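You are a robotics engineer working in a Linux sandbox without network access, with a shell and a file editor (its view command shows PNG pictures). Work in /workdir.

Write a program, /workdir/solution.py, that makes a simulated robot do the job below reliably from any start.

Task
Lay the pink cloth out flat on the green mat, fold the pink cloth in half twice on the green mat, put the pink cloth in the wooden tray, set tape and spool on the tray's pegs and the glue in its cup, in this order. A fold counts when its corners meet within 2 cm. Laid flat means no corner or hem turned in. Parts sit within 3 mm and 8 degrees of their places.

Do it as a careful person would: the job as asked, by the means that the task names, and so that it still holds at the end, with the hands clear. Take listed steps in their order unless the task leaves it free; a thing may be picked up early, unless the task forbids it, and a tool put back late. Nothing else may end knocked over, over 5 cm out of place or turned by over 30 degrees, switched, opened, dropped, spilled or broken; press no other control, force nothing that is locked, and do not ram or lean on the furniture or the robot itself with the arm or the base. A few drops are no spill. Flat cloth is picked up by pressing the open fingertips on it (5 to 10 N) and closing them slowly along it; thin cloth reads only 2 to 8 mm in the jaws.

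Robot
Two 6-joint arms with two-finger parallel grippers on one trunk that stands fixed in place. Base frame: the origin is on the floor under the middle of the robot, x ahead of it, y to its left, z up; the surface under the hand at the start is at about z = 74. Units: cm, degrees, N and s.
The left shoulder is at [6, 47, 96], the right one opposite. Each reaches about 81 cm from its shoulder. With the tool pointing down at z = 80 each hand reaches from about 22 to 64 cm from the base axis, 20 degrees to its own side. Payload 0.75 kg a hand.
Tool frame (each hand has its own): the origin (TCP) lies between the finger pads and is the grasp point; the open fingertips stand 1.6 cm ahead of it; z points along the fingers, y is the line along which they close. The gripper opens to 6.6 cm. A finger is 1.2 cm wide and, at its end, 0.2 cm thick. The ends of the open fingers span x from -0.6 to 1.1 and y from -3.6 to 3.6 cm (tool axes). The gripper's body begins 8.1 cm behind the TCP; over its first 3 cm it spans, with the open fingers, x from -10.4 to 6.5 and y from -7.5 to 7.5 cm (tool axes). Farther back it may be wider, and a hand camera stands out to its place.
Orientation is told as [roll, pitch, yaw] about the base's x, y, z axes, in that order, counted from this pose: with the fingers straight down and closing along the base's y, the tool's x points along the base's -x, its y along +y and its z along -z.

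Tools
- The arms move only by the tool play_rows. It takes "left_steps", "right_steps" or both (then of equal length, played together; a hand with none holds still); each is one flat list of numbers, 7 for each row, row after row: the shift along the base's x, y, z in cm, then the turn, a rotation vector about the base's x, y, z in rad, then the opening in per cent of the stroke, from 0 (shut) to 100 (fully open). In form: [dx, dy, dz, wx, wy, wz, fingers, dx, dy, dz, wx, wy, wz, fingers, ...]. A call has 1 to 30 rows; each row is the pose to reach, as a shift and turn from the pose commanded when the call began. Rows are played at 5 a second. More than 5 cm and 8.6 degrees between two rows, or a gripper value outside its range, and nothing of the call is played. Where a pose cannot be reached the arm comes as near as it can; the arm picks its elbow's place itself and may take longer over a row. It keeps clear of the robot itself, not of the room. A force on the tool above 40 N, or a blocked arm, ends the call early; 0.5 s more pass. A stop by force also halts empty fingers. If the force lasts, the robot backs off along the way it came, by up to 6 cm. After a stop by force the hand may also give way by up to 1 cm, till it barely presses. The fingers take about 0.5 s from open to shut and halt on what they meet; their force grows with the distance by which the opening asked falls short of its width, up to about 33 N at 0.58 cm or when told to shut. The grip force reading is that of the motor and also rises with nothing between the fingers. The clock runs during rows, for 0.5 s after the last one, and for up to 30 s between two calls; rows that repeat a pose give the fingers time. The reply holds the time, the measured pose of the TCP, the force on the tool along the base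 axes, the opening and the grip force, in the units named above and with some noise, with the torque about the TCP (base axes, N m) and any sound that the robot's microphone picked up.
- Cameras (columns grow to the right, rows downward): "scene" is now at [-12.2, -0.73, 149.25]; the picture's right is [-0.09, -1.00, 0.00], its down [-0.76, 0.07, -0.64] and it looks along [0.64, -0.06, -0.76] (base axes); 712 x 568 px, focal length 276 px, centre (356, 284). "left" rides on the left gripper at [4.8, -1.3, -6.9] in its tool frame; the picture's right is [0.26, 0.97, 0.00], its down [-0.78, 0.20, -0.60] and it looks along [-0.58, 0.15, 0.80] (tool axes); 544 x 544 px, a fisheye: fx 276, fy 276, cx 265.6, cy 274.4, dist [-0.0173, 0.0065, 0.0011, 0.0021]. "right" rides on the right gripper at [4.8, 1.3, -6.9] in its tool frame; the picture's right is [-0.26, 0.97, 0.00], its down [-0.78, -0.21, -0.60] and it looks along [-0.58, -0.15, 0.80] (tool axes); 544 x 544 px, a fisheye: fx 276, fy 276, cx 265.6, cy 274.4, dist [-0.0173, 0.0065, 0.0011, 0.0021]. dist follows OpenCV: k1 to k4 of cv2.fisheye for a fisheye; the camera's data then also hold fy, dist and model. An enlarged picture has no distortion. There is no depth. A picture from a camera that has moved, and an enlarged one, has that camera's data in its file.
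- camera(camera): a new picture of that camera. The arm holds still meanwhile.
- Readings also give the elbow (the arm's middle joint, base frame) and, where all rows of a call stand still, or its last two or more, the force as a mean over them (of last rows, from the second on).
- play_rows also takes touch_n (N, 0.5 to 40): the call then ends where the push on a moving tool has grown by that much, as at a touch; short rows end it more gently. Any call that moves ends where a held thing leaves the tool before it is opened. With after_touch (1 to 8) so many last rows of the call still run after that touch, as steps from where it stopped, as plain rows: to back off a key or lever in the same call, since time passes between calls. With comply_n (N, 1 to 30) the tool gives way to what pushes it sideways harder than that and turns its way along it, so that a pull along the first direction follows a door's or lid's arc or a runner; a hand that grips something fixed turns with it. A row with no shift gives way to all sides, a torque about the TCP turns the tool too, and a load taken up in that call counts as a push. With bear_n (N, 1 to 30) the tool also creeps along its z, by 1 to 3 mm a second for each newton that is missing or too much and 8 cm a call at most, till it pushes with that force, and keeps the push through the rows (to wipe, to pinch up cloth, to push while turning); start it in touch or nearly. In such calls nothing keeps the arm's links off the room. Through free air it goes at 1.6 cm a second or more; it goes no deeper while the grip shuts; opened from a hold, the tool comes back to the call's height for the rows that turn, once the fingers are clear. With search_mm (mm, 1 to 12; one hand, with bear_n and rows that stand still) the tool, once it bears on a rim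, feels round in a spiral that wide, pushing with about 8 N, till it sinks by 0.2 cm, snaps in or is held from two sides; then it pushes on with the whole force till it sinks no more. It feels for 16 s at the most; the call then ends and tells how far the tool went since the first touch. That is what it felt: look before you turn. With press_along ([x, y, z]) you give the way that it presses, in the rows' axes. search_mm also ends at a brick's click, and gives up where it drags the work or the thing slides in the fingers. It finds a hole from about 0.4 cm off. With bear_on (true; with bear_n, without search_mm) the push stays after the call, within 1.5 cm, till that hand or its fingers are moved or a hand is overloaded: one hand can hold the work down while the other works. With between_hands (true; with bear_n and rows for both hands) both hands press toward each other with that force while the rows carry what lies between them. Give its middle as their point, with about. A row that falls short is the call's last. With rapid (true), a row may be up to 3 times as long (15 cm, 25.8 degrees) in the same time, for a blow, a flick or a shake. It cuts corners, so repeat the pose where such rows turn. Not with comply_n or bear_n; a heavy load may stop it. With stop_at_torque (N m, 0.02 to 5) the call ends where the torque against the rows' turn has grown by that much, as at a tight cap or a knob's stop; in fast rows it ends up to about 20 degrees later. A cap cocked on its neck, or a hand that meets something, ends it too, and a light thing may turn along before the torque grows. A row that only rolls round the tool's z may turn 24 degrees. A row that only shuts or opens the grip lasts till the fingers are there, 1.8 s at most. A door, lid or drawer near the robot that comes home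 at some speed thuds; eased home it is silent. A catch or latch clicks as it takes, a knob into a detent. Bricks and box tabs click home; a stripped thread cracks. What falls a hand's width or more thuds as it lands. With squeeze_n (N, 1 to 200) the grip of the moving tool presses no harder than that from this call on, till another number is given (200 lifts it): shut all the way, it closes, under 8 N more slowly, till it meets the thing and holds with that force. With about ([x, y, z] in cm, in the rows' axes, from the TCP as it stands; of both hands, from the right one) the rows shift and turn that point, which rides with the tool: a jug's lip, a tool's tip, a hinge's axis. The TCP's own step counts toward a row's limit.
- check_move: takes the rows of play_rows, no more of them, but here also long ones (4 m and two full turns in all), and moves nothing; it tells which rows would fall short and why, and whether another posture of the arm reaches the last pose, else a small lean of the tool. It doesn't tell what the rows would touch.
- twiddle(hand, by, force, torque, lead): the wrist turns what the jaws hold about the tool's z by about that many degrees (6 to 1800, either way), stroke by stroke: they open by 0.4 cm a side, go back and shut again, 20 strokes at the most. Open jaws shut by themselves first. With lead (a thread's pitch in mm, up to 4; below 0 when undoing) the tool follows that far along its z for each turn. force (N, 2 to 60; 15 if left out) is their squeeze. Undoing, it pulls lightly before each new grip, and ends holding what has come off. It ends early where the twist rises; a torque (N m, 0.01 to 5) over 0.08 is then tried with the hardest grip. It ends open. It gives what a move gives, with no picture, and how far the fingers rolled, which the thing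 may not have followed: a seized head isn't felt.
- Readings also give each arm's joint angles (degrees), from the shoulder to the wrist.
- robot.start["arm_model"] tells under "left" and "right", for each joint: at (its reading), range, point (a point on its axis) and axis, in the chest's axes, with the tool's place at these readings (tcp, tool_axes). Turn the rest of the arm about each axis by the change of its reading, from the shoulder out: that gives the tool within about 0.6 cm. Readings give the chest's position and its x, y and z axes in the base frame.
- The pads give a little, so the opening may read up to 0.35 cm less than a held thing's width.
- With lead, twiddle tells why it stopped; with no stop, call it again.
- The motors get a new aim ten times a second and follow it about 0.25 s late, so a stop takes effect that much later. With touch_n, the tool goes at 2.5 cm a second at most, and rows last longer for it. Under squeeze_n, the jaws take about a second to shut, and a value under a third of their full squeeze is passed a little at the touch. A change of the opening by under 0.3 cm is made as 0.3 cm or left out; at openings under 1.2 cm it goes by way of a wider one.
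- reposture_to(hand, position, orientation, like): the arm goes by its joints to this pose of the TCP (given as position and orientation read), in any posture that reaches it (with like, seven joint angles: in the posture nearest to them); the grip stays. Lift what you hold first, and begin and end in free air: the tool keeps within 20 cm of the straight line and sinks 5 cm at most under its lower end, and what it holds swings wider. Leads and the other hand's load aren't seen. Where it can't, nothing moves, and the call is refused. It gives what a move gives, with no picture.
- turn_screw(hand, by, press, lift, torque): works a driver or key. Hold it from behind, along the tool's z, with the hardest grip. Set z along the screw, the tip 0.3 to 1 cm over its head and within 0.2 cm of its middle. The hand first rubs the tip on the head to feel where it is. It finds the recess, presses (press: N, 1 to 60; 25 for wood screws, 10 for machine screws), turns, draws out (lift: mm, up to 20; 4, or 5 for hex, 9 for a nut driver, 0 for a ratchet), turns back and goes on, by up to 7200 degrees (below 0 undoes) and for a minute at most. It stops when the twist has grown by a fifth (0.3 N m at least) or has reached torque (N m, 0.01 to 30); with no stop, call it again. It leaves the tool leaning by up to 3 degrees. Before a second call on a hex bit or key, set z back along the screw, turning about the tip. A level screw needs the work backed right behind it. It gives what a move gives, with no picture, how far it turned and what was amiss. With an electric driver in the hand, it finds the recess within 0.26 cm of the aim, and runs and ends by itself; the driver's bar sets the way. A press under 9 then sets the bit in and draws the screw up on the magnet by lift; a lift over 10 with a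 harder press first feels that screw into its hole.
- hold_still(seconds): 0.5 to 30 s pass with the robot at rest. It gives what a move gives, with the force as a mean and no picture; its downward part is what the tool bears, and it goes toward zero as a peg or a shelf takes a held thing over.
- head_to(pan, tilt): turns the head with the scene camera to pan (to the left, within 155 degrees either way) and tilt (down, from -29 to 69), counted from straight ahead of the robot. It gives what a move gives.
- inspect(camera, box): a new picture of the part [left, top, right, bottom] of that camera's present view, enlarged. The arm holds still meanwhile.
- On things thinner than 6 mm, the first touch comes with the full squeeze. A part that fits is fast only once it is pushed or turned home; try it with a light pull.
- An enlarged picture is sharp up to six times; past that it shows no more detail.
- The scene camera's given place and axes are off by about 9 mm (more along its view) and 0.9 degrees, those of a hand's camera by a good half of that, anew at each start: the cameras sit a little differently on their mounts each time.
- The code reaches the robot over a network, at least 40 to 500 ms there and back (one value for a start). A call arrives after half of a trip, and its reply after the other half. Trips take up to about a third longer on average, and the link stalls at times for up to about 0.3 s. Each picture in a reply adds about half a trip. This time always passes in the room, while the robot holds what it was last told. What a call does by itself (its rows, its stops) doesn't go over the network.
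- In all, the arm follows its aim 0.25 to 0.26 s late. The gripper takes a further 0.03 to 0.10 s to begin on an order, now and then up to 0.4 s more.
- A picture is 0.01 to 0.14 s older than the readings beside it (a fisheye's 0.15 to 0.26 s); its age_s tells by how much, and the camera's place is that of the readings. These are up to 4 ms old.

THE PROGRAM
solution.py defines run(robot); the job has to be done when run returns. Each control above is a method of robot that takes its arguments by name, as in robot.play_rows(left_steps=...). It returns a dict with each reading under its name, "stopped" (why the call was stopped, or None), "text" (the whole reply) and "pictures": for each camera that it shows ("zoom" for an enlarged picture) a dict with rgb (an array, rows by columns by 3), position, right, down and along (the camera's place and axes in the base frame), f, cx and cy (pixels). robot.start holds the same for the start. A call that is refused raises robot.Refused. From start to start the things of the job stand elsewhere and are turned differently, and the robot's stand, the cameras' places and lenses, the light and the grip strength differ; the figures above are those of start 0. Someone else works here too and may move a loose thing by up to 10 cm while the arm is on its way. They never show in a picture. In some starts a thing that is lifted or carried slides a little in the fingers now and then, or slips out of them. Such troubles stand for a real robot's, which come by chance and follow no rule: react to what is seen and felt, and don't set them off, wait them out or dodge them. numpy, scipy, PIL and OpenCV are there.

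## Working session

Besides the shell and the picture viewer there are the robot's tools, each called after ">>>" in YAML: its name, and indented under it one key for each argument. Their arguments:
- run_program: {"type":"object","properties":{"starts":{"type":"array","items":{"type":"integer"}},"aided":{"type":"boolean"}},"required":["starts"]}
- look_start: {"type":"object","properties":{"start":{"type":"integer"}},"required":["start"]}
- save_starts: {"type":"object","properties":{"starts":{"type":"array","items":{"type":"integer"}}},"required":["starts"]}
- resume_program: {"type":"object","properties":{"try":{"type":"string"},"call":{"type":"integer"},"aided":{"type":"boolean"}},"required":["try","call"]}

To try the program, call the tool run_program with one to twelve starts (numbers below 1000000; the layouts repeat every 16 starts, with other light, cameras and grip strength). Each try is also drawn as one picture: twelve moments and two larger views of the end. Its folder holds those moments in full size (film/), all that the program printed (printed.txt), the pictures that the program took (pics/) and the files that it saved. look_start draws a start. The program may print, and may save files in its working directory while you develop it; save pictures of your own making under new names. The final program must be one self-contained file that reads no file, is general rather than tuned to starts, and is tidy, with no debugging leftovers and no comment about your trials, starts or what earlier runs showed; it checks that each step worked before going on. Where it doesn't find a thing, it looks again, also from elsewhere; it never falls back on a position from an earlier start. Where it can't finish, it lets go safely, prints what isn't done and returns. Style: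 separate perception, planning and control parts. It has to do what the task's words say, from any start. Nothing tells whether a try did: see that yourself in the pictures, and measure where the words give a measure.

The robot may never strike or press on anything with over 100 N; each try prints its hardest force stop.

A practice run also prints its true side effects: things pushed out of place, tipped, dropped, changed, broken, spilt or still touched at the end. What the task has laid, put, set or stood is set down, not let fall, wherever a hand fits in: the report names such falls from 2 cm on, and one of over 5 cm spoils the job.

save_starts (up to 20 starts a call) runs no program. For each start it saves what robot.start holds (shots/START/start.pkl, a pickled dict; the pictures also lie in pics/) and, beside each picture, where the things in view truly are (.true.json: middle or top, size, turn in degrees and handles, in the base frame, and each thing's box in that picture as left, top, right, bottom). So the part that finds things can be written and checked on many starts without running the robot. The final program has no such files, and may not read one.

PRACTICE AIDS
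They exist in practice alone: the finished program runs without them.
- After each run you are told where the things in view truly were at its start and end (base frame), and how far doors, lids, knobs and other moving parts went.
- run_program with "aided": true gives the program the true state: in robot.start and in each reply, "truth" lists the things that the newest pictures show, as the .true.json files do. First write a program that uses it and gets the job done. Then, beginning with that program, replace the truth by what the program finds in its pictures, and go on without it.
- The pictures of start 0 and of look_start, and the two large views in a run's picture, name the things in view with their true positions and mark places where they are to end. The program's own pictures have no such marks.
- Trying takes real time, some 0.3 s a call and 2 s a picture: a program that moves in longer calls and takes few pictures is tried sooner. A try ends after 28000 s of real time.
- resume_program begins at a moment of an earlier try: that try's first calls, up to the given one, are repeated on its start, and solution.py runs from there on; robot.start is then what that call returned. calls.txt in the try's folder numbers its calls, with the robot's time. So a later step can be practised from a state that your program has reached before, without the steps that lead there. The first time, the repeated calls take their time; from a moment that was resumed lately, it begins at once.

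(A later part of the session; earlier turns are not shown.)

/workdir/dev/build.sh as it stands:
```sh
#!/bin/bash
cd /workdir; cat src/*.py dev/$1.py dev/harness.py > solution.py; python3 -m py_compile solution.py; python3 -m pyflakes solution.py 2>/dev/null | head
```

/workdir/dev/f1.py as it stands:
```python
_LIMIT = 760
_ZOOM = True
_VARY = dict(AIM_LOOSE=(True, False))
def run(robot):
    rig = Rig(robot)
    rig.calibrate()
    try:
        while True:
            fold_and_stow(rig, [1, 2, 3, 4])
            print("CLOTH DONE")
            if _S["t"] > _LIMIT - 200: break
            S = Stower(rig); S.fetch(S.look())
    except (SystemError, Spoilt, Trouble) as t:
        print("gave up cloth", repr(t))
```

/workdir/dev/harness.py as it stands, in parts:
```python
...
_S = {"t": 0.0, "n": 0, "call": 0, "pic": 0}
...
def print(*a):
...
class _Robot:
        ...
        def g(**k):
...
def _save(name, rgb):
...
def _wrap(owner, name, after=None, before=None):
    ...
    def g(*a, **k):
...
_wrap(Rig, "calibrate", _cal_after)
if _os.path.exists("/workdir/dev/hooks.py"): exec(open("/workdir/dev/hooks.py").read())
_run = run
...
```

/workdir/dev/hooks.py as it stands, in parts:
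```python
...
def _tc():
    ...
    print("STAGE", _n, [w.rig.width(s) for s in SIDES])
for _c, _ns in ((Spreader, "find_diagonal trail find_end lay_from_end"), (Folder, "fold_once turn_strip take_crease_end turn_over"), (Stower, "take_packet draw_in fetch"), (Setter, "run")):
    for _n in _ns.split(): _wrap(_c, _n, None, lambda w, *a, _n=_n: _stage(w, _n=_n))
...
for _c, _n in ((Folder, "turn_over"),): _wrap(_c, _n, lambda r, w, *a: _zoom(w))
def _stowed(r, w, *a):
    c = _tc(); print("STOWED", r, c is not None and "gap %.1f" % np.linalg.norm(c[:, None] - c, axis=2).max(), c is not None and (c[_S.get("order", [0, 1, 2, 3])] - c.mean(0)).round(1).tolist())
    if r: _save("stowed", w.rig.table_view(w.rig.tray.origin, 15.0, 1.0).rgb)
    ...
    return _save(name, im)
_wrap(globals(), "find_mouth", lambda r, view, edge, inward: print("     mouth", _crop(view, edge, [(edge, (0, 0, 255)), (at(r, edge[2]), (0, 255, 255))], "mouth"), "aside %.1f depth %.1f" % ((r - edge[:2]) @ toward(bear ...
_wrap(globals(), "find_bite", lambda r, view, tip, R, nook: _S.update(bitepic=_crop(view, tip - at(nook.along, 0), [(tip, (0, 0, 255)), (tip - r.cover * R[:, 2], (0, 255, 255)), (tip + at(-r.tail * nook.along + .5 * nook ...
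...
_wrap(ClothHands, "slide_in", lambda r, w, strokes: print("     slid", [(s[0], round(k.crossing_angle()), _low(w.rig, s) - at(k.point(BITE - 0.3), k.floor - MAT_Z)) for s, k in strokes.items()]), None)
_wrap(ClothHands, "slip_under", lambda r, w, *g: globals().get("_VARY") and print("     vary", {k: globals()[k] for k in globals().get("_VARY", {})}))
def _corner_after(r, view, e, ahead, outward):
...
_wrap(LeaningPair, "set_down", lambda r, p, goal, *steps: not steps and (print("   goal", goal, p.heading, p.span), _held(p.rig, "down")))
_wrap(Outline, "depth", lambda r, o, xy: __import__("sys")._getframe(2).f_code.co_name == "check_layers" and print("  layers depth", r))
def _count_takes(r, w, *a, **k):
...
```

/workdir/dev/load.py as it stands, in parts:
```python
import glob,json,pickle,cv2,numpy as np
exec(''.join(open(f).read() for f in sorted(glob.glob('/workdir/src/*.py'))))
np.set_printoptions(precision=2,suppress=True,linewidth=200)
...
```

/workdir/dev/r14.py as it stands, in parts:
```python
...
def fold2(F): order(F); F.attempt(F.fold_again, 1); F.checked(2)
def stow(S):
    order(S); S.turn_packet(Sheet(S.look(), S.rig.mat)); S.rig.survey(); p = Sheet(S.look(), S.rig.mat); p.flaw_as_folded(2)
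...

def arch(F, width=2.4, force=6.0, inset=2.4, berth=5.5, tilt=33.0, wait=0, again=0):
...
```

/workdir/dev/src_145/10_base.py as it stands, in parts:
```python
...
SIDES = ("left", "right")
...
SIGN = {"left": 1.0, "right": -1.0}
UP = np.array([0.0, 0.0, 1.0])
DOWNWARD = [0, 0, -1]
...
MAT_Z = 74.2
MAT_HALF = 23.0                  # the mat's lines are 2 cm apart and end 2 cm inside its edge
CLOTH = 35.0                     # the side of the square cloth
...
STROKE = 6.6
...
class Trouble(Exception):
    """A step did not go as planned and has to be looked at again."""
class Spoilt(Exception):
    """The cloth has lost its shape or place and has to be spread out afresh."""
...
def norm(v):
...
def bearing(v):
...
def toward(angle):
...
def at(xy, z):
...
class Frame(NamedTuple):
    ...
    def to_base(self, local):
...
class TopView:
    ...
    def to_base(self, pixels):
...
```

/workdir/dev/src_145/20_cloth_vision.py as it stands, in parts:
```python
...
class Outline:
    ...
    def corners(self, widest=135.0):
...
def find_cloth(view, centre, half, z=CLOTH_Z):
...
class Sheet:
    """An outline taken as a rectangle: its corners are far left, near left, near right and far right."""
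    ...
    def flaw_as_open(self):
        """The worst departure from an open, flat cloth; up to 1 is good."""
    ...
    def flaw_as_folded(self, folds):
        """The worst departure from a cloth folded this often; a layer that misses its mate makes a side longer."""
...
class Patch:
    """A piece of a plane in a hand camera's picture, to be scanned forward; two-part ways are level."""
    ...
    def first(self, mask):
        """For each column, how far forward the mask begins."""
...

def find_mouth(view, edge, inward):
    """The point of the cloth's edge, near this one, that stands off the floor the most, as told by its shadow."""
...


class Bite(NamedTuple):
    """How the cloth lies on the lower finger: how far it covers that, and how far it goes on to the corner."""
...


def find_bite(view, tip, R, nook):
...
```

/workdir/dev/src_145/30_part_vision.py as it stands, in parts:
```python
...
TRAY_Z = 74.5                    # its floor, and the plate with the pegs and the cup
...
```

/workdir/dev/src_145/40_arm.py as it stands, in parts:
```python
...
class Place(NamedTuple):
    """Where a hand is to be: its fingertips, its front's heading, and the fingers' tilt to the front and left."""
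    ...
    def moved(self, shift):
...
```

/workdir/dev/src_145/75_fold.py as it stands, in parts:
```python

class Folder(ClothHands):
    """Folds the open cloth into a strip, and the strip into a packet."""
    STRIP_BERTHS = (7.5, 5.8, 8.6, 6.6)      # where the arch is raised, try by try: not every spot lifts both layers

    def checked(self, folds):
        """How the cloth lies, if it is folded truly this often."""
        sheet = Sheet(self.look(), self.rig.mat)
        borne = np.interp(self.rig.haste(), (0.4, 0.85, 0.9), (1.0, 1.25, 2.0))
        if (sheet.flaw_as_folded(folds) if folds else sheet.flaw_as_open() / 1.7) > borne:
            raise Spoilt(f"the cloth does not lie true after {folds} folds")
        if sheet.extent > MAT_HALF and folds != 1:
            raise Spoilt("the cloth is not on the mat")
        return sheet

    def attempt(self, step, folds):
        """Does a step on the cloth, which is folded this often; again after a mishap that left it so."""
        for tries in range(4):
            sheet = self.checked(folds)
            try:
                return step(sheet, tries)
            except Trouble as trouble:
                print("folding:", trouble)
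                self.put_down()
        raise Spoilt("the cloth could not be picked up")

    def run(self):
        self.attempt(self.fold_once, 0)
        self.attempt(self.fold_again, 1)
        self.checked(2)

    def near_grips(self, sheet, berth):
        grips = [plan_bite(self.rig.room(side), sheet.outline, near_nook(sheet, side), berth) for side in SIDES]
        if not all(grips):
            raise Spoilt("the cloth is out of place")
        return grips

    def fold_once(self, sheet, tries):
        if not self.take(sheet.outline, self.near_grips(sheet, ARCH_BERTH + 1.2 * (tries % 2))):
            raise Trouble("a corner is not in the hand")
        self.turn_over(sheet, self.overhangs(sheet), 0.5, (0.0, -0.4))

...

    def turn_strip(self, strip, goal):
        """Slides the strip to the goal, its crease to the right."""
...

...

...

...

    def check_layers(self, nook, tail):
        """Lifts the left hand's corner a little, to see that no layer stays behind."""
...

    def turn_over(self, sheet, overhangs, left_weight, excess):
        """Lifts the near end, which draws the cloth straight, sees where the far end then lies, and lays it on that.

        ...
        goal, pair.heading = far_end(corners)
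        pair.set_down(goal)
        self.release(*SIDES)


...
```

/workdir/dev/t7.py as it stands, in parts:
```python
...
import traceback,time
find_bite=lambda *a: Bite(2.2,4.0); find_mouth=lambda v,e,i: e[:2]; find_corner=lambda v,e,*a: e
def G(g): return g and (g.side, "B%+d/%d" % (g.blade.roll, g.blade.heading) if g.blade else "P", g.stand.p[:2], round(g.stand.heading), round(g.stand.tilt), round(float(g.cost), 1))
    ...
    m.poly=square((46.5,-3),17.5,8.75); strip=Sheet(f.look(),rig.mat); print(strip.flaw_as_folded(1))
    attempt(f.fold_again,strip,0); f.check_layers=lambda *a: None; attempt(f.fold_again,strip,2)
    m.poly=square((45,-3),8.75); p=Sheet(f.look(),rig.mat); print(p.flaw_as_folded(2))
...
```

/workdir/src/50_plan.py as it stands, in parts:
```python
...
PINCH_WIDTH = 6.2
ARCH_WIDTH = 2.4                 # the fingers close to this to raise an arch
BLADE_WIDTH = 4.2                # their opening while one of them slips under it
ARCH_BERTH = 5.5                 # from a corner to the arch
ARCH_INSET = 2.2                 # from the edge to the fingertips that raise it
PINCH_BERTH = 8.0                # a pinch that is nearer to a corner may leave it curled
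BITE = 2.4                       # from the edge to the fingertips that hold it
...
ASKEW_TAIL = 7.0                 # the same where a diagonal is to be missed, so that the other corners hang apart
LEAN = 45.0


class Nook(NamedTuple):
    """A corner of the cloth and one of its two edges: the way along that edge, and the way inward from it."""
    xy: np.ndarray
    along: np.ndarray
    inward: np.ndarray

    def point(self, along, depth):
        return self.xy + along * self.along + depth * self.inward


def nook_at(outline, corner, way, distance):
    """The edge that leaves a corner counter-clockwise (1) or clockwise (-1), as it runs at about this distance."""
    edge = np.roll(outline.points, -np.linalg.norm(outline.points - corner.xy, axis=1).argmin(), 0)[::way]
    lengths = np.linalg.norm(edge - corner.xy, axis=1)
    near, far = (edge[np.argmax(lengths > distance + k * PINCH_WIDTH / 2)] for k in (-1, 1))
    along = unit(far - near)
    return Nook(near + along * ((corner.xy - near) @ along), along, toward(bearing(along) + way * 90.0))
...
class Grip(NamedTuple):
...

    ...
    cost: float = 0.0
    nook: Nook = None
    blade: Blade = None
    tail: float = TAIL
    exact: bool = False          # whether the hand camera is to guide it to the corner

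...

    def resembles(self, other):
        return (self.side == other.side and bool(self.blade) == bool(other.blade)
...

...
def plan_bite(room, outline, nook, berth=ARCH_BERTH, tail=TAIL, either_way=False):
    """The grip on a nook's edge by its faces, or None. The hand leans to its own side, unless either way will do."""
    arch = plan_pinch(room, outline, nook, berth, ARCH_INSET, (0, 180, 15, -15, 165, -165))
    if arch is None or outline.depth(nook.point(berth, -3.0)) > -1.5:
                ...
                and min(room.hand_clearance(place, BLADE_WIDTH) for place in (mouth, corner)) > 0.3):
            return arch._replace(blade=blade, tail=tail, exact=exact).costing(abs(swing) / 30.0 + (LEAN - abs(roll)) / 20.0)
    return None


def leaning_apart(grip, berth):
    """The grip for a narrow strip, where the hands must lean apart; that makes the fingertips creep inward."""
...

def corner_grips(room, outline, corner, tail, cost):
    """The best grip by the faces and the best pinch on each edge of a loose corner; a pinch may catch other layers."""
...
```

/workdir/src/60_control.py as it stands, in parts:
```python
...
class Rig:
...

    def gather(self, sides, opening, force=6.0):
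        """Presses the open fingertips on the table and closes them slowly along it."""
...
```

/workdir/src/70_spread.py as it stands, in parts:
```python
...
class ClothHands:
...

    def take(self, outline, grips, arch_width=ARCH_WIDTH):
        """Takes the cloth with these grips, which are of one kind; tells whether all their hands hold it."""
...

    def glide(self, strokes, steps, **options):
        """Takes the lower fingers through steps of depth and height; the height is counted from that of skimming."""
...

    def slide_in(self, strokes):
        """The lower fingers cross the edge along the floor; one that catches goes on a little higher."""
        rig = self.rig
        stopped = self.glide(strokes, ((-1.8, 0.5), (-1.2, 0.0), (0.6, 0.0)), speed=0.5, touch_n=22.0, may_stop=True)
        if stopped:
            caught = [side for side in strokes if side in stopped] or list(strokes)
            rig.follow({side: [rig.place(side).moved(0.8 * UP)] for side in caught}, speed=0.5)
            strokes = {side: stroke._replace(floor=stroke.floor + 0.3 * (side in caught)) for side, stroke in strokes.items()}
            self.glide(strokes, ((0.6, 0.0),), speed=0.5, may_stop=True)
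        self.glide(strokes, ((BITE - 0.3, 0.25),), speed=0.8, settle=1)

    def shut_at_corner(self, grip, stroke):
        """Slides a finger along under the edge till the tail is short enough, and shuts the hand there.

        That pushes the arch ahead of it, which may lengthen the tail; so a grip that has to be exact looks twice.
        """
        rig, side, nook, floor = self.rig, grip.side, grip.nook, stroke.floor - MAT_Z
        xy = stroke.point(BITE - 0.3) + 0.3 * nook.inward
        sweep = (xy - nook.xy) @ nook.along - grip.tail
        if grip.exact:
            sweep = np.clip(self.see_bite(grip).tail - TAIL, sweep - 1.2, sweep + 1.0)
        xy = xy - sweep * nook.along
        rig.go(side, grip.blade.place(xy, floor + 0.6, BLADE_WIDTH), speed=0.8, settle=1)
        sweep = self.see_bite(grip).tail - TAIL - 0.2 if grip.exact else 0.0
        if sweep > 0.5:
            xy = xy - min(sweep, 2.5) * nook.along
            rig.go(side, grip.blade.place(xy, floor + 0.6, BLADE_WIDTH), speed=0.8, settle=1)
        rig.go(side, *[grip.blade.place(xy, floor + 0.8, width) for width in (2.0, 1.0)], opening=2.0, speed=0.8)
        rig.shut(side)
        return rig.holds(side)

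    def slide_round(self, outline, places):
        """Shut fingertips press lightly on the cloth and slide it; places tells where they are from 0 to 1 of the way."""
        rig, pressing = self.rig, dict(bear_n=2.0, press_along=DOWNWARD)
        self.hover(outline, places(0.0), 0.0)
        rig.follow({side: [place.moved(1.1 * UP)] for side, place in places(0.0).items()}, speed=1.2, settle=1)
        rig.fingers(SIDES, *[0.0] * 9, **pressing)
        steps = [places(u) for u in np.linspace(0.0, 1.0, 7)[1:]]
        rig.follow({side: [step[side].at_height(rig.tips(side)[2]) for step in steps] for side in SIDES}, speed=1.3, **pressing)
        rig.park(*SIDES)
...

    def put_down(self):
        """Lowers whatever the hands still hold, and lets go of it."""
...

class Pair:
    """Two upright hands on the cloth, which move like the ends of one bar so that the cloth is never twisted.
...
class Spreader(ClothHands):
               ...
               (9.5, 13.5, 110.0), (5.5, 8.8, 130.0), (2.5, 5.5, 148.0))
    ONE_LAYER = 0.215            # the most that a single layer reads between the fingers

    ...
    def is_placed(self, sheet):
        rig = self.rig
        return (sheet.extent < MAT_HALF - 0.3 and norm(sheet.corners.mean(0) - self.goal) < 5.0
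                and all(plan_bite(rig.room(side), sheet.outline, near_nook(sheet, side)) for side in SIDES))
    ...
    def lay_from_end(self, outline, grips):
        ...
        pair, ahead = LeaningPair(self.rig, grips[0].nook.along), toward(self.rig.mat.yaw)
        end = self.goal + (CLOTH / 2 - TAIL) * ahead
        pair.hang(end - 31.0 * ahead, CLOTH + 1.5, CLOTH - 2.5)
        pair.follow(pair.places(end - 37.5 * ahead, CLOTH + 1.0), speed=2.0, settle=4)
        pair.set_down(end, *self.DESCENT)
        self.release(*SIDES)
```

```bash
cd /workdir; cp -r src dev/src_159; cat > /tmp/ed.py <<'EOF'
import re
def sub(path, old, new, count=1):
    s = open(path).read(); assert s.count(old) >= 1, (path, old); assert count != 1 or s.count(old) == 1, (path, old)
    open(path, "w").write(s.replace(old, new))
def between(path, a, b, new):
    s = open(path).read(); i = s.index(a); j = s.index(b, i + 1) if b else len(s)
    open(path, "w").write(s[:i] + new + s[j:])
EOF
cat > /tmp/e1.py <<'EOF'
exec(open("/tmp/ed.py").read())
V, P, C, S, F = ("/workdir/src/" + n for n in ("20_cloth_vision.py", "50_plan.py", "60_control.py", "70_spread.py", "75_fold.py"))
between(V, "def find_mouth(", "class Bite(", '''class Mouth(NamedTuple):
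    """The point of the cloth's edge that stands off the floor the most, and the depth of the shadow there."""
    xy: np.ndarray
    shadow: float

    def is_open(self):
        return self.shadow > 0.1


def find_mouth(view, edge, inward):
    along = toward(bearing(inward) + 90.0)
    patch = Patch(view, edge, inward, (-1.0, 3.0), along, (-3.1, 3.1))
    if patch.cloth.mean() > 0.95:
        return Mouth(edge[:2] - inward, math.inf)
    depths = patch.first(patch.cloth)
    dark = patch.light < 0.55 * np.percentile(patch.light[~patch.cloth], 70)
    shade = (dark & (np.abs(depths - patch.rows[:, None] - 0.5) < 0.5)).sum(0) * patch.CELL
    shade = np.convolve(shade, np.ones(25) / 25, "same") * np.exp(-(patch.columns / 3.5) ** 2)
    aside = np.clip(patch.columns[shade.argmax()], -2.5, 2.5) if shade.max() > 0.1 else 0.0
    depth = min(np.percentile(depths[np.abs(patch.columns - aside) < 2.0], 20), 2.2)
    return Mouth(edge[:2] + aside * along + depth * inward, float(shade.max()))


''')
sub(P, "ARCH_WIDTH = 2.4                 # the fingers close to this to raise an arch\n", "ARCH_WIDTH = 2.4                 # the opening of fingers that leave an arch which they have raised\n")
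sub(P, "ARCH_INSET = 2.2                 # from the edge to the fingertips that raise it\n", "")
sub(P, '''LEAN = 45.0

''', '''LEAN = 45.0


class Gathering(NamedTuple):
    """The fingertips press on the cloth this far inside its edge and with this force, and close to this width."""
    inset: float
    force: float
    width: float

    def firmer(self):
        return self._replace(force=8.0, width=max(self.width - 1.2, 0.8))


PINCH = Gathering(BITE, 6.0, 0.0)
ONE_EDGE = Gathering(2.2, 7.0, 2.2)
TWO_EDGES = Gathering(3.5, 8.0, 2.8)
CREASE = Gathering(1.7, 8.0, 0.8)

''')
sub(P, '''    nook: Nook = None
    blade: Blade = None
''', '''    nook: Nook = None
    gathering: Gathering = PINCH
    blade: Blade = None
''')
sub(P, '''    def resembles(self, other):''', '''    def firmer(self):
        """The grip for a second try at an arch; the first may have drawn the corner in."""
        return self._replace(stand=self.stand.moved(at(self.nook.along, 0.0)), gathering=self.gathering.firmer())

    def resembles(self, other):''')
sub(P, "berth, ARCH_INSET, (0, 180", "berth, ONE_EDGE.inset, (0, 180")
sub(P, '''            return arch._replace(blade=blade, tail=tail, exact=exact).costing(abs(swing) / 30.0 + (LEAN - abs(roll)) / 20.0)
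''', '''            grip = arch._replace(gathering=ONE_EDGE, blade=blade, tail=tail, exact=exact)
            return grip.costing(abs(swing) / 30.0 + (LEAN - abs(roll)) / 20.0)
''')
between(P, "def leaning_apart(", "def corner_grips(", '''def regathered(arm, outline, grip, berth, gathering):
    """The same grip by the faces, with its arch raised at this berth and in this way."""
    xy = grip.nook.point(berth, gathering.inset)
    xy = xy + np.clip(gathering.inset - outline.depth(xy), -1.0, 1.5) * grip.nook.inward
    return grip._replace(stand=plan_touch(arm, xy, bearing(grip.nook.inward)) or grip.stand, gathering=gathering)


''')
sub(C, "    def gather(self, sides, opening, force=6.0):", "    def gather(self, sides, opening, force):")

between(S, "    def take(self, outline, grips, arch_width", "    def glide(", '''    def take(self, outline, grips):
        """Takes the cloth with these grips, which are of one kind; tells whether all their hands hold it."""
        self.hover(outline, {grip.side: grip.stand for grip in grips}, PINCH_WIDTH)
        self.gather(grips)
        if grips[0].blade is None:
            return self.lift([grip.side for grip in grips], 3.0)
        strokes, flat = self.face_arches(grips)
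        if flat:
            again = [grip.firmer() for grip in flat]
            self.rig.follow({grip.side: [self.rig.place(grip.side).moved(3.0 * UP), grip.stand.moved(4.0 * UP)]
                             for grip in again}, opening=PINCH_WIDTH)
            self.gather(again)
            strokes.update(self.face_arches(again)[0])
        self.slide_in(strokes)
        return all(self.shut_at_corner(grip, strokes[grip.side]) for grip in grips)

    def gather(self, grips):
        rig, sides, gathering = self.rig, [grip.side for grip in grips], grips[0].gathering
        rig.follow({grip.side: [grip.stand.moved(0.5 * UP)] for grip in grips}, speed=1.2, settle=1)
        rig.gather(sides, gathering.width, gathering.force)
        if 0.0 < gathering.width < 1.8:
            rig.fingers(sides, ARCH_WIDTH - 0.2)

    def see_bite(self, grip):
        rig, side = self.rig, grip.side
        return find_bite(rig.hand_view(side), rig.lower_tip(side), rig.pose(side)[1], grip.nook)

    def stroke_for(self, grip):
        """The stroke under the arch that a hand has just raised; it runs higher where it has to mount the mat."""
        rig, nook = self.rig, grip.nook
        edge = nook.point((rig.tips(grip.side)[:2] - nook.xy) @ nook.along, 0.3)
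        levels = [rig.level_at(edge + depth * nook.inward) for depth in (-2.0, BITE)]
        return Stroke(grip.blade, edge, nook.inward, max(levels) + 0.2 * (levels[0] < levels[1]))

    def face_arches(self, grips):
        """Hands that have just raised arches lean over before them and look.

        Returns their strokes, and the grips whose arch has not stayed up.
        """
        rig, strokes, flat = self.rig, {grip.side: self.stroke_for(grip) for grip in grips}, []
        rig.follow({side: [rig.place(side).moved(4.0 * UP),
                           stroke.place(-3.0, 5.0, 0.0)._replace(roll=stroke.blade.roll / 5)]
                    for side, stroke in strokes.items()}, speed=1.5, opening=ARCH_WIDTH)
        self.glide(strokes, ((-3.5, 2.5), (-2.0, 0.7)), speed=2.0, settle=2)
        for grip in grips:
            stroke = strokes[grip.side]
            mouth = find_mouth(rig.hand_view(grip.side), at(stroke.edge, stroke.floor), stroke.inward)
            strokes[grip.side] = stroke._replace(edge=mouth.xy)
            if not mouth.is_open():
                flat.append(grip)
        return strokes, flat

''')
between(S, "    def slide_in(", "    def slide_round(", '''    def slide_in(self, strokes):
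        """The lower fingers cross the edge along the floor; one that catches goes on a little higher."""
        rig = self.rig
        stopped = self.glide(strokes, ((-1.8, 0.5), (-1.2, 0.0), (0.6, 0.0)), speed=0.5, touch_n=22.0, may_stop=True)
        if stopped:
            caught = [side for side in strokes if side in stopped] or list(strokes)
        else:
            caught = [side for side, stroke in strokes.items()
                      if (stroke.point(0.6) - rig.lower_tip(side)[:2]) @ stroke.inward > 1.2]
        if caught:
            rig.follow({side: [rig.place(side).moved(0.8 * UP)] for side in caught}, speed=0.5)
            strokes = {side: stroke._replace(floor=stroke.floor + 0.3 * (side in caught))
                       for side, stroke in strokes.items()}
            self.glide(strokes, ((0.6, 0.0),), speed=0.5, may_stop=True)
        self.glide(strokes, ((BITE - 0.3, 0.25),), speed=0.8, settle=1)

    def shut_at_corner(self, grip, stroke):
        """Slides a finger along under the edge till the tail is short enough, and shuts the hand there.

        That pushes the arch ahead of it, which may lengthen the tail; so a grip that has to be exact looks twice.
        """
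        rig, side, nook, floor = self.rig, grip.side, grip.nook, stroke.floor - MAT_Z
        xy = stroke.point(BITE - 0.3) + 0.3 * nook.inward
        sweep = (xy - nook.xy) @ nook.along - grip.tail
        if grip.exact:
            sweep = np.clip(self.see_bite(grip).tail - TAIL, sweep - 1.2, sweep + 1.0)
        xy = xy - sweep * nook.along
        rig.go(side, grip.blade.place(xy, floor + 0.6, BLADE_WIDTH), speed=0.8, settle=1)
        if grip.exact:
            bite = self.see_bite(grip)
            shift = np.clip(1.2 - bite.cover, 0.0, 0.8) * nook.inward - np.clip(bite.tail - TAIL - 0.2, 0.0, 2.5) * nook.along
            if norm(shift) > 0.5:
                xy = xy + shift
                rig.go(side, grip.blade.place(xy, floor + 0.6, BLADE_WIDTH), speed=0.8, settle=1)
        rig.go(side, *[grip.blade.place(xy, floor + 0.8, width) for width in (2.0, 1.0)], opening=2.0, speed=0.8)
        rig.shut(side)
        return rig.holds(side)

''')
between(S, "    def put_down(self):", "class Pair:", '''    def lay_off(self, pair):
        """Lets go of two corners that have been set down, and sees to it that they lie flat."""
        places = {side: self.rig.place(side) for side in SIDES}
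        self.release(*SIDES, park=False)
        self.smooth_corners(places, pair.heading)
        self.rig.park(*SIDES)

    def smooth_corners(self, places, heading):
        """Shut fingers brush outward over the corners that they held from these places, and press them down."""
        steps = ((-1.0, 6.0), (-1.0, 2.0), (1.7, 1.3))
        self.rig.follow({side: [place.moved(at(out * toward(heading + SIGN[side] * 50.0), 0.0)).at_height(MAT_Z + z)
                                for out, z in steps] for side, place in places.items()}, opening=0.0, speed=1.5, settle=1)
        self.rig.fingers(SIDES, *[0.0] * 9, bear_n=2.0, press_along=DOWNWARD)

    def put_down(self):
        """Lowers whatever the hands still hold, away from the table's edge, and lets go of it."""
        rig, held = self.rig, self.holding()
        height = max((rig.tips(side)[2] - MAT_Z for side in held), default=0.0)
        if height > 4.0:
            ahead = np.clip(56.0 - min(rig.tips(side)[0] for side in held), 0.0, height) * (height > 17.0)
            paths = {}
            for side in held:
                place = rig.place(side)
                aside = SIGN[side] * max(8.0 - SIGN[side] * place.p[1], 0.0) * (len(held) == 1 and ahead > 0.0)
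                paths[side] = [place.moved([0.3 * ahead, 0.3 * aside, -0.15 * height]),
                               place.moved([ahead, aside, 0.0]).at_height(MAT_Z + 3.0)._replace(tilt=0.0)]
            rig.follow(paths, may_stop=True)
        self.release(*SIDES)


''')
sub(S, "sheet.extent < MAT_HALF - 0.3 and", "sheet.extent < MAT_HALF and")
sub(S, '''        end = self.goal + (CLOTH / 2 - TAIL) * ahead
''', '''        end = self.goal + (CLOTH / 2 - TAIL) * ahead - self.DRIFT
''')
sub(S, '''        pair.set_down(end, *self.DESCENT)
        self.release(*SIDES)''', '''        pair.set_down(end, *self.DESCENT)
        self.lay_off(pair)''')
sub(S, '''    ONE_LAYER = 0.215 ''', '''    DRIFT = np.array([0.6, 1.0])  # how far beyond its aim the cloth comes to lie
    ONE_LAYER = 0.215 ''')

between(F, "class Folder(", "    def turn_strip(", '''class Folder(ClothHands):
    """Folds the open cloth into a strip, and the strip into a packet."""
    BORNE = (1.7, 1.25, 1.55)                # the flaw that is borne after no, one and two folds
    OPEN_BERTHS = (6.5, 7.8, 5.8, 8.6)       # where the strip's arches are raised, try by try
    CREASE_BERTHS = (6.0, 7.8, 5.2)

    def checked(self, folds, leeway=1.0):
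        """How the cloth lies, if it is folded truly this often."""
        sheet = Sheet(self.look(), self.rig.mat)
        leeway = max(leeway, np.interp(self.rig.haste(), (0.85, 0.9), (1.0, 1.5)))
        if (sheet.flaw_as_folded(folds) if folds else sheet.flaw_as_open()) > leeway * self.BORNE[folds]:
            raise Spoilt(f"the cloth does not lie true after {folds} folds")
        if sheet.extent > MAT_HALF + 0.3 and folds != 1:
            raise Spoilt("the cloth is not on the mat")
        return sheet

    def attempt(self, step, folds):
        """Does a step on the cloth, which is folded this often; again after a mishap that only dented its edge."""
        for tries in range(4):
            sheet = self.checked(folds, 1.8 if tries else 1.0)
            try:
                return step(sheet, tries)
            except Trouble as trouble:
                print("folding:", trouble)
                self.put_down()
        raise Spoilt("the cloth could not be picked up")

    def run(self):
        self.attempt(self.fold_once, 0)
        self.attempt(self.fold_again, 1)
        self.checked(2)

    def near_grips(self, sheet, berth):
        grips = [plan_bite(self.rig.room(side), sheet.outline, near_nook(sheet, side), berth) for side in SIDES]
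        if not all(grips):
            raise Spoilt("the cloth is out of place")
        return grips

    def fold_once(self, sheet, tries):
        if not self.take(sheet.outline, self.near_grips(sheet, ARCH_BERTH + 1.2 * (tries % 2))):
            raise Trouble("a corner is not in the hand")
        self.turn_over(sheet, self.overhangs(sheet), 0.5, (0.6, -0.4))

    def fold_again(self, strip, tries):
        """Turns the strip lengthwise, takes its near end, and turns that over onto the far end."""
        goal = room_on_mat(self.rig.mat, (46.5, -3.0), (CLOTH / 2, CLOTH / 4))
        if norm(strip.corners.mean(0) - goal) > 2.5 or strip.sides[0] < strip.sides[1]:
            self.turn_strip(strip, goal)
            strip = self.checked(1, 1.4)
        left, right = self.near_grips(strip, self.CREASE_BERTHS[0])
        self.take_open_corner(strip.outline, left, self.OPEN_BERTHS[tries])
        self.take_creased_corner(strip.outline, right)
        self.turn_over(strip, self.overhangs(strip), 0.8, (0.6, 0.0))

    def take_open_corner(self, outline, grip, berth):
        """Takes the strip's two loose corners, and lifts them a little to see that neither stays behind."""
        rig, side, nook = self.rig, grip.side, grip.nook
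        if not self.take(outline, [regathered(rig.arms[side], outline, grip, berth, TWO_EDGES)]):
            raise Trouble("the open corner is not in the hand")
        start = rig.place(side)
        rig.go(side, start.moved(at(2.0 * nook.along + 1.2 * nook.inward, 5.0)), speed=1.5, settle=1)
        left_behind = self.look().depth(start.p[:2] - 0.7 * TAIL * nook.along) > -2.2
        rig.go(side, start.moved(at(-0.5 * left_behind * nook.inward, 0.0)), speed=1.5, settle=1)
        if left_behind:
            raise Trouble("a layer is not in the hand")

    def take_creased_corner(self, outline, grip):
        for berth in self.CREASE_BERTHS:
            if self.take(outline, [regathered(self.rig.arms[grip.side], outline, grip, berth, CREASE)]):
                return
            self.release(grip.side, park=False)
            outline = self.look()
        raise Trouble("the creased corner is not in the hand")

''')
between(F, "    def check_layers(", "    def turn_over(", "")
sub(F, '''        pair.set_down(goal)
        self.release(*SIDES)''', '''        pair.set_down(goal)
        self.lay_off(pair)''')
EOF
python3 /tmp/e1.py; cat dev/load.py; sed -i 's/find_mouth=lambda v,e,i: e\[:2\]/_k=[0]\ndef find_mouth(v,e,i): _k[0]+=1; return Mouth(e[:2], 0.3*(_k[0]%3>0))\npass/; s/f.check_layers=lambda \*a: None; attempt(f.fold_again,strip,2)/_d=Outline.depth; Outline.depth=lambda o,xy: -5 if __import__("sys")._getframe(1).f_code.co_name=="take_open_corner" else _d(o,xy); attempt(f.fold_again,strip,1); Outline.depth=_d/' dev/t7.py; python3 dev/t7.py 2>&1 | cut -c1-250
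```

```text
import glob,json,pickle,cv2,numpy as np
exec(''.join(open(f).read() for f in sorted(glob.glob('/workdir/src/*.py'))))
np.set_printoptions(precision=2,suppress=True,linewidth=200)
def pic(path):
    d=json.load(open(path[:-4]+'.json')); d['rgb']=cv2.imread(path)[...,::-1]; return d
def save(path,rgb): cv2.imwrite(path,np.ascontiguousarray(rgb[...,::-1]))
def state(folder):
    d=pickle.load(open(folder+'/state.pkl','rb')); arms={}
    for s in SIDES: arms[s]=Arm.__new__(Arm); arms[s].__dict__.update(d['arms'][s])
    sc=View.__new__(View); sc.__dict__.update(d['scene'])
    return arms,Frame(*d['mat']),sc,d['shift']
Frame(origin=array([ 50.1 , -10.95]), yaw=0.0)
[35.31 35.39 35.34 35.22] 0.23188409229836643
(47, -2) 0 [('left', 'B-45/0', array([34.98, 13.4 ]), -89, 0, 0.3), ('right', 'B+45/-1', array([ 35.27, -17.24]), 89, 0, 0.3)]
(47, -2) 20 [('left', 'B-36/4', array([30.64,  8.37]), -70, 0, 1.0), ('right', 'B+45/20', array([ 40.79, -20.56]), 110, 0, 0.5)]
(47, -2) 40 [('left', 'P', array([29.99,  3.74]), -51, 0, 0.1), ('right', 'P', array([ 49.33, -19.84]), 130, 0, 0.6)]
(47, -2) -20 [('left', 'B-45/-20', array([41.11, 16.37]), -110, 0, 0.4), ('right', 'B+36/-3', array([ 30.3 , -12.15]), 72, 0, 1.1)]
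(47, -2) -40 [('left', 'P', array([49.46, 15.71]), -129, 0, 0.6), ('right', 'P', array([29.92, -7.51]), 50, 0, 0.1)]
(45, -10) 0 [('left', 'B-45/0', array([33.1,  5.4]), -90, 0, 0.2), ('right', 'B+45/0', array([ 33.02, -25.31]), 89, 0, 0.3)]
(45, -10) 20 [('left', 'B-45/-9', array([28.56,  0.34]), -69, 0, 1.0), ('right', 'B+36/20', array([ 39.04, -28.4 ]), 111, 0, 1.0)]
(45, -10) 40 [('left', 'P', array([28.13, -4.32]), -50, 0, 0.1), ('right', 'P', array([ 47.36, -27.81]), 130, 0, 0.7)]
(45, -10) -20 [('left', 'B-45/-20', array([38.98,  8.55]), -110, 0, 0.4), ('right', 'B+45/8', array([ 28.62, -20.35]), 68, 0, 1.1)]
(45, -10) -40 [('left', 'P', array([47.51,  7.87]), -129, 0, 0.5), ('right', 'P', array([ 28.03, -15.63]), 50, 0, 0.0)]
(42, 5) 0 [('left', 'B-36/0', array([30.16, 20.36]), -89, 0, 0.7), ('right', 'B+36/0', array([ 29.99, -10.36]), 89, 0, 0.7)]
(42, 5) 20 [('left', 'P', array([27.64, 15.91]), -71, 0, 0.1), ('right', 'P', array([ 38.24, -12.46]), 110, 0, 0.4)]
(42, 5) 40 [('left', 'P', array([47.49, 22.02]), 41, 0, 0.7), ('right', 'P', array([24.3 ,  2.59]), 200, 0, 1.6)]
(42, 5) -20 [('left', 'B-45/9', array([58.61, 14.84]), -96, 26, 2.5), ('right', 'B+45/-19', array([ 48.32, -13.58]), 71, 0, 0.2)]
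(42, 5) -40 None
(50, 8) 0 [('left', 'B-45/0', array([37.95, 23.26]), -91, 0, 0.3), ('right', 'B+45/1', array([37.94, -7.4 ]), 92, 0, 0.3)]
(50, 8) 20 [('left', 'B-36/4', array([33.56, 18.45]), -70, 0, 1.1), ('right', 'B+45/18', array([ 43.85, -10.44]), 109, 0, 0.4)]
(50, 8) 40 [('left', 'P', array([32.78, 13.49]), -51, 0, 0.0), ('right', 'P', array([52.5 , -9.07]), 109, 18, 1.5)]
(50, 8) -20 [('left', 'B-45/-20', array([43.9 , 26.52]), -111, 0, 0.5), ('right', 'B+36/-5', array([33.41, -2.38]), 70, 0, 1.0)]
(50, 8) -40 [('left', 'P', array([52.5 , 25.76]), -129, 0, 0.7), ('right', 'P', array([33.03,  2.5 ]), 51, 0, 0.1)]
lay_from_end ok 68 0.6s {('left', np.float64(30.0), np.float64(10.0), np.float64(75.0)): (0.0, array([ -46.,   46.,  110., -109.,   31.,   55.])), ('left', np.float64(30.0), np.float64(5.0), np.float64(80.0)): (0.0, array([ -48.,   42.,  108., -106.,
[('left', 'B-45/14', array([59.4 ,  6.98]), -75, 32, 2.0), ('right', 'B+45/0', array([ 59.31, -22.92]), 90, 4, 0.5)]
lay_from_end ok 84 0.6s {('right', np.float64(25.0), np.float64(-25.0), np.float64(110.0)): (0.0, array([ 20., -20., 108.,  43.,  76., -44.]))}
find_diagonal TROUBLE the cloth has slipped out
find_end ok 158 1.6s {}
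fold_once ok 78 1.0s {('left', np.float64(30.0), np.float64(5.0), np.float64(80.0)): (0.0, array([ -47.,   43.,  107., -102.,   30.,   48.])), ('left', np.float64(30.0), np.float64(5.0), np.float64(75.0)): (0.0, array([ -46.,   45.,  108., -103.,   3
0.6878565305421169
turn_strip ok 20 0.1s {}
0.8900280718748697
fold_again TROUBLE a layer is not in the hand
fold_again ok 105 1.0s {('left', np.float64(30.0), np.float64(5.0), np.float64(75.0)): (0.0, array([ -50.,   46.,  105., -106.,   27.,   44.])), ('right', np.float64(30.0), np.float64(-10.0), np.float64(80.0)): (0.0, array([ 43.,  41., 111., 101.,  3
1.0402241156363132
take_packet ok 11 0.0s {}
draw_in ok 14 0.1s {}
fetch ok 0 0.0s {}
is_stowed ok 0 0.0s {}
Frame(origin=array([50.63, -9.16]), yaw=0.8593693706337291)
[35.39 35.26 35.38 35.36] 0.2586919196447985
(47, -2) 0 [('left', 'B-45/-1', array([35.12, 13.31]), -91, 0, 0.3), ('right', 'B+45/0', array([ 34.8 , -17.37]), 91, 0, 0.3)]
(47, -2) 20 [('left', 'B-36/4', array([30.61,  8.34]), -70, 0, 1.0), ('right', 'B+45/18', array([ 40.95, -20.36]), 109, 0, 0.4)]
(47, -2) 40 [('left', 'P', array([29.78,  3.56]), -51, 0, 0.1), ('right', 'P', array([ 49.24, -19.96]), 131, 0, 0.6)]
(47, -2) -20 [('left', 'B-45/-19', array([41.  , 16.47]), -109, 0, 0.4), ('right', 'B+36/-5', array([ 30.61, -12.31]), 69, 0, 1.0)]
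(47, -2) -40 [('left', 'P', array([49.49, 15.84]), -131, 0, 0.6), ('right', 'P', array([29.95, -7.53]), 51, 0, 0.0)]
(45, -10) 0 [('left', 'B-36/1', array([32.9 ,  5.43]), -88, 0, 0.6), ('right', 'B+45/0', array([ 32.87, -25.33]), 89, 0, 0.3)]
(45, -10) 20 [('left', 'B-45/19', array([51.39,  8.07]), -70, 6, 0.4), ('right', 'B+45/-11', array([ 61.55, -19.81]), 94, 38, 3.0)]
(45, -10) 40 [('left', 'P', array([28.03, -4.37]), -50, 0, 0.1), ('right', 'P', array([ 47.57, -27.61]), 129, 0, 0.7)]
(45, -10) -20 [('left', 'P', array([41.12,  7.45]), -110, 0, 0.4), ('right', 'P', array([ 30.84, -20.84]), 70, 0, 0.1)]
(45, -10) -40 [('left', 'P', array([47.46,  7.78]), -131, 0, 0.5), ('right', 'P', array([ 28.15, -15.59]), 49, 0, 0.0)]
(42, 5) 0 [('left', 'B-45/0', array([30.04, 20.36]), -90, 0, 0.3), ('right', 'B+36/0', array([ 29.76, -10.29]), 89, 0, 0.7)]
(42, 5) 20 [('left', 'P', array([27.86, 15.91]), -70, 0, 0.1), ('right', 'P', array([ 38.28, -12.43]), 110, 0, 0.4)]
(42, 5) 40 None
(42, 5) -20 [('left', 'B-45/10', array([58.7 , 14.78]), -95, 26, 2.5), ('right', 'B+45/-19', array([ 48.26, -13.6 ]), 70, 0, 0.2)]
(42, 5) -40 None
(50, 8) 0 [('left', 'B-45/0', array([38.  , 23.32]), -89, 0, 0.3), ('right', 'B+45/1', array([37.73, -7.42]), 91, 0, 0.3)]
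(50, 8) 20 [('left', 'B-36/5', array([33.54, 18.32]), -69, 0, 1.1), ('right', 'B+45/18', array([ 44.29, -10.25]), 108, 0, 0.4)]
(50, 8) 40 [('left', 'P', array([32.89, 13.48]), -49, 0, 0.0), ('right', 'P', array([52.19, -9.28]), 111, 14, 1.4)]
(50, 8) -20 [('left', 'B-45/-18', array([44.25, 26.43]), -109, 0, 0.5), ('right', 'B+36/-6', array([33.37, -2.2 ]), 69, 0, 1.0)]
(50, 8) -40 [('left', 'P', array([52.41, 25.76]), -130, 0, 0.7), ('right', 'P', array([32.98,  2.48]), 51, 0, 0.1)]
lay_from_end ok 86 0.7s {('left', np.float64(30.0), np.float64(10.0), np.float64(80.0)): (0.0, array([ -43.,   40.,  112., -101.,   31.,   50.])), ('left', np.float64(30.0), np.float64(10.0), np.float64(75.0)): (0.0, array([ -43.,   45.,  112., -106.
[('left', 'B-45/15', array([59.98,  8.74]), -75, 30, 1.9), ('right', 'B+36/0', array([ 59.82, -20.92]), 90, 12, 1.2)]
lay_from_end ok 84 0.6s {}
find_diagonal TROUBLE the cloth has slipped out
find_end ok 177 1.6s {}
fold_once ok 78 1.0s {('left', np.float64(30.0), np.float64(10.0), np.float64(80.0)): (0.0, array([ -44.,   38.,  113., -101.,   30.,   38.])), ('left', np.float64(30.0), np.float64(10.0), np.float64(75.0)): (0.0, array([ -43.,   45.,  112., -106.,  
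0.6963303849931108
turn_strip ok 19 0.1s {}
0.9015388392791301
fold_again TROUBLE a layer is not in the hand
fold_again ok 106 1.1s {('left', np.float64(30.0), np.float64(5.0), np.float64(75.0)): (0.0, array([ -50.,   46.,  104., -104.,   27.,   42.])), ('right', np.float64(30.0), np.float64(-10.0), np.float64(75.0)): (0.0, array([ 44.,  44., 114., 109.,  3
0.8867972309574021
take_packet ok 11 0.0s {}
draw_in ok 14 0.1s {}
fetch ok 0 0.0s {}
is_stowed ok 0 0.0s {}
```

```bash
cd /workdir; python3 - <<'EOF'
exec(open("/tmp/ed.py").read())
H="/workdir/dev/hooks.py"
sub(H, '''[(edge, (0, 0, 255)), (at(r, edge[2]), (0, 255, 255))], "mouth"), "aside %.1f depth %.1f" % ((r - edge[:2]) @ toward(bearing(inward) + 90.0), (r - edge[:2]) @ inward)))''',
 '''[(edge, (0, 0, 255)), (at(r.xy, edge[2]), (0, 255, 255))], "mouth"), "aside %.1f depth %.1f shadow %.2f" % ((r.xy - edge[:2]) @ toward(bearing(inward) + 90.0), (r.xy - edge[:2]) @ inward, r.shadow)))''')
sub(H, '''_wrap(ClothHands, "slip_under", lambda r, w, *g: globals().get("_VARY") and print("     vary", {k: globals()[k] for k in globals().get("_VARY", {})}))''',
 '''_wrap(ClothHands, "gather", lambda r, w, grips: print("     gathered", [g.side[0] for g in grips], tuple(grips[0].gathering), [w.rig.tips(g.side) - g.stand.p for g in grips]))''')
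sub(H, '''"fold_once turn_strip take_crease_end turn_over"''', '''"fold_once turn_strip take_open_corner take_creased_corner turn_over"''')
sub(H, '''co_name == "check_layers"''', '''co_name == "take_open_corner"''')
sub(H, '''def _stowed(r, w, *a):
    c = _tc(); print(''', '''def _keep(name, **k):
    _S["n"] += 1; _pickle.dump(dict(k, truth=_tc(), order=_S.get("order")), open("k%03d_%s.pkl" % (_S["n"], name), "wb"))
def _iron_before(w, places, heading):
    mid = np.mean([p.p[:2] for p in places.values()], 0); half = abs(places["left"].p[1] - places["right"].p[1]) / 2 + 7
    v = w.rig.table_view(mid, (7.0, half), 2.0); c = _tc(); _S["iron"] = (mid, half, c, _save("uniron", v.rgb), places)
def _iron_after(r, w, *a):
    mid, half, c0, name, places = _S["iron"]; v = w.rig.table_view(mid, (7.0, half), 2.0); c = _tc(); name2 = _save("ironed", v.rgb)
    if c is None or c0 is None: return
    for s, p in places.items():
        for k in np.nonzero(np.linalg.norm(c[:, :2] - p.p[:2], axis=1) < 6.5)[0]:
            print("  IRON", s, name, name2, k, "from tips", c0[k] - at(p.p, 0.0), "moved", c[k] - c0[k], "pressed", _S["pressed"][s] - at(p.p, MAT_Z))
_wrap(ClothHands, "smooth_corners", lambda r, w, *a: _S.update(pressed={s: w.rig.tips(s) for s in SIDES}), _iron_before)
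_wrap(ClothHands, "lay_off", _iron_after)
def _stowed(r, w, *a):
    rig = w.rig
    if r:
        v = rig.table_view(rig.tray.origin, 15.0, 1.0); o = find_cloth(v, rig.tray.origin, 22.0, TRAY_Z + 0.4); Sheet(o, rig.tray).flaw_as_folded(2)
        _keep("stowed", view=v.__dict__, tray=tuple(rig.tray))
        if globals().get("_HANDLOOK"):
            for local, heading in (((-7.0, 7.0), 0.0), ((-9.0, 9.0), -45.0)):
                rig.go("right", Place(at(rig.tray.to_base(local), TRAY_Z + 7.0), rig.tray.yaw + heading), opening=STROKE, settle=2)
                v = rig.hand_view("right"); _save("stowed_hand", v.rgb); _keep("hand", view=v.__dict__, tray=tuple(rig.tray))
            rig.park("right"); rig.table_view(rig.tray.origin, 15.0, 1.0)
    c = _tc(); print(''')
open("/workdir/dev/r15.py","w").write(open("/workdir/dev/r14.py").read().split("def stow(S):")[0])
open("/workdir/dev/f1.py","w").write('''_LIMIT = 860
_ZOOM = True
_HANDLOOK = True
_VARY = dict(ONE_EDGE=[Gathering(2.2, f, w) for f in (6.0, 8.0) for w in (2.4, 1.8)])
def run(robot):
    rig = Rig(robot)
    rig.calibrate()
    try:
        while True:
            fold_and_stow(rig, [1, 2, 3, 4])
            print("CLOTH DONE")
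            if _S["t"] > _LIMIT - 300: break
            S = Stower(rig); S.fetch(S.look())
    except (SystemError, Spoilt, Trouble) as t:
        print("gave up cloth", repr(t))
''')
EOF
echo "145 G(_HANDLOOK=True); fold2(F); S.run()" > dev/queue; dev/build.sh r15
```

```text
(no output)
```

>>> resume_program:
  try: "145_start2"
  call: 151
  aided: true

```text
start 2: the program ran to its end; ended at 449 s after 67 calls; force stops 0; side effects: none; picture: runs/160_start2/film.png
truly, at the start (base frame, cm): pink cloth middle [48.4, 31.3, 76.6], its own corners [[42.0, 41.1, 74.6], [41.3, 31.9, 75.2], [39.2, 21.7, 75.8], [56.8, 34.5, 74.1]], 26% lying open; green mat top [49.0, -10.0, 74.2], turned -90.0 degrees; wooden tray top [56.0, -47.0, 74.5], turned -90.0 degrees; narrow green tape roll middle [30.1, -37.9, 74.8], turned 178.0 degrees; copper wire spool middle [27.9, -45.9, 76.0], turned -173.0 degrees; small white glue bottle middle [29.2, -61.4, 78.7], turned -124.0 degrees; wooden tray middle [51.5, -47.0, 75.7], turned -90.0 degrees
truly, at the end (base frame, cm): pink cloth middle [43.9, -3.1, 74.8], its own corners [[53.9, 0.7, 74.4], [54.2, 0.3, 74.4], [44.6, 9.7, 74.4], [44.3, 10.1, 74.3]], 27% lying open; green mat top [49.0, -10.0, 74.2], turned -90.0 degrees; wooden tray top [56.0, -47.0, 74.5], turned -90.0 degrees; narrow green tape roll middle [30.1, -37.9, 74.8], turned 178.0 degrees; copper wire spool middle [27.9, -45.9, 76.0], turned -173.0 degrees; small white glue bottle middle [29.2, -61.4, 78.7], turned -124.0 degrees; wooden tray middle [51.5, -47.0, 75.7], turned -90.0 degrees
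EXC              ~~~~~~~~~^^^
  File "solution.py", line 1983, in checked
    raise Spoilt(f"the cloth does not lie true after {folds} folds")
<run_path>.Spoilt: the cloth does not lie true after 2 folds
```

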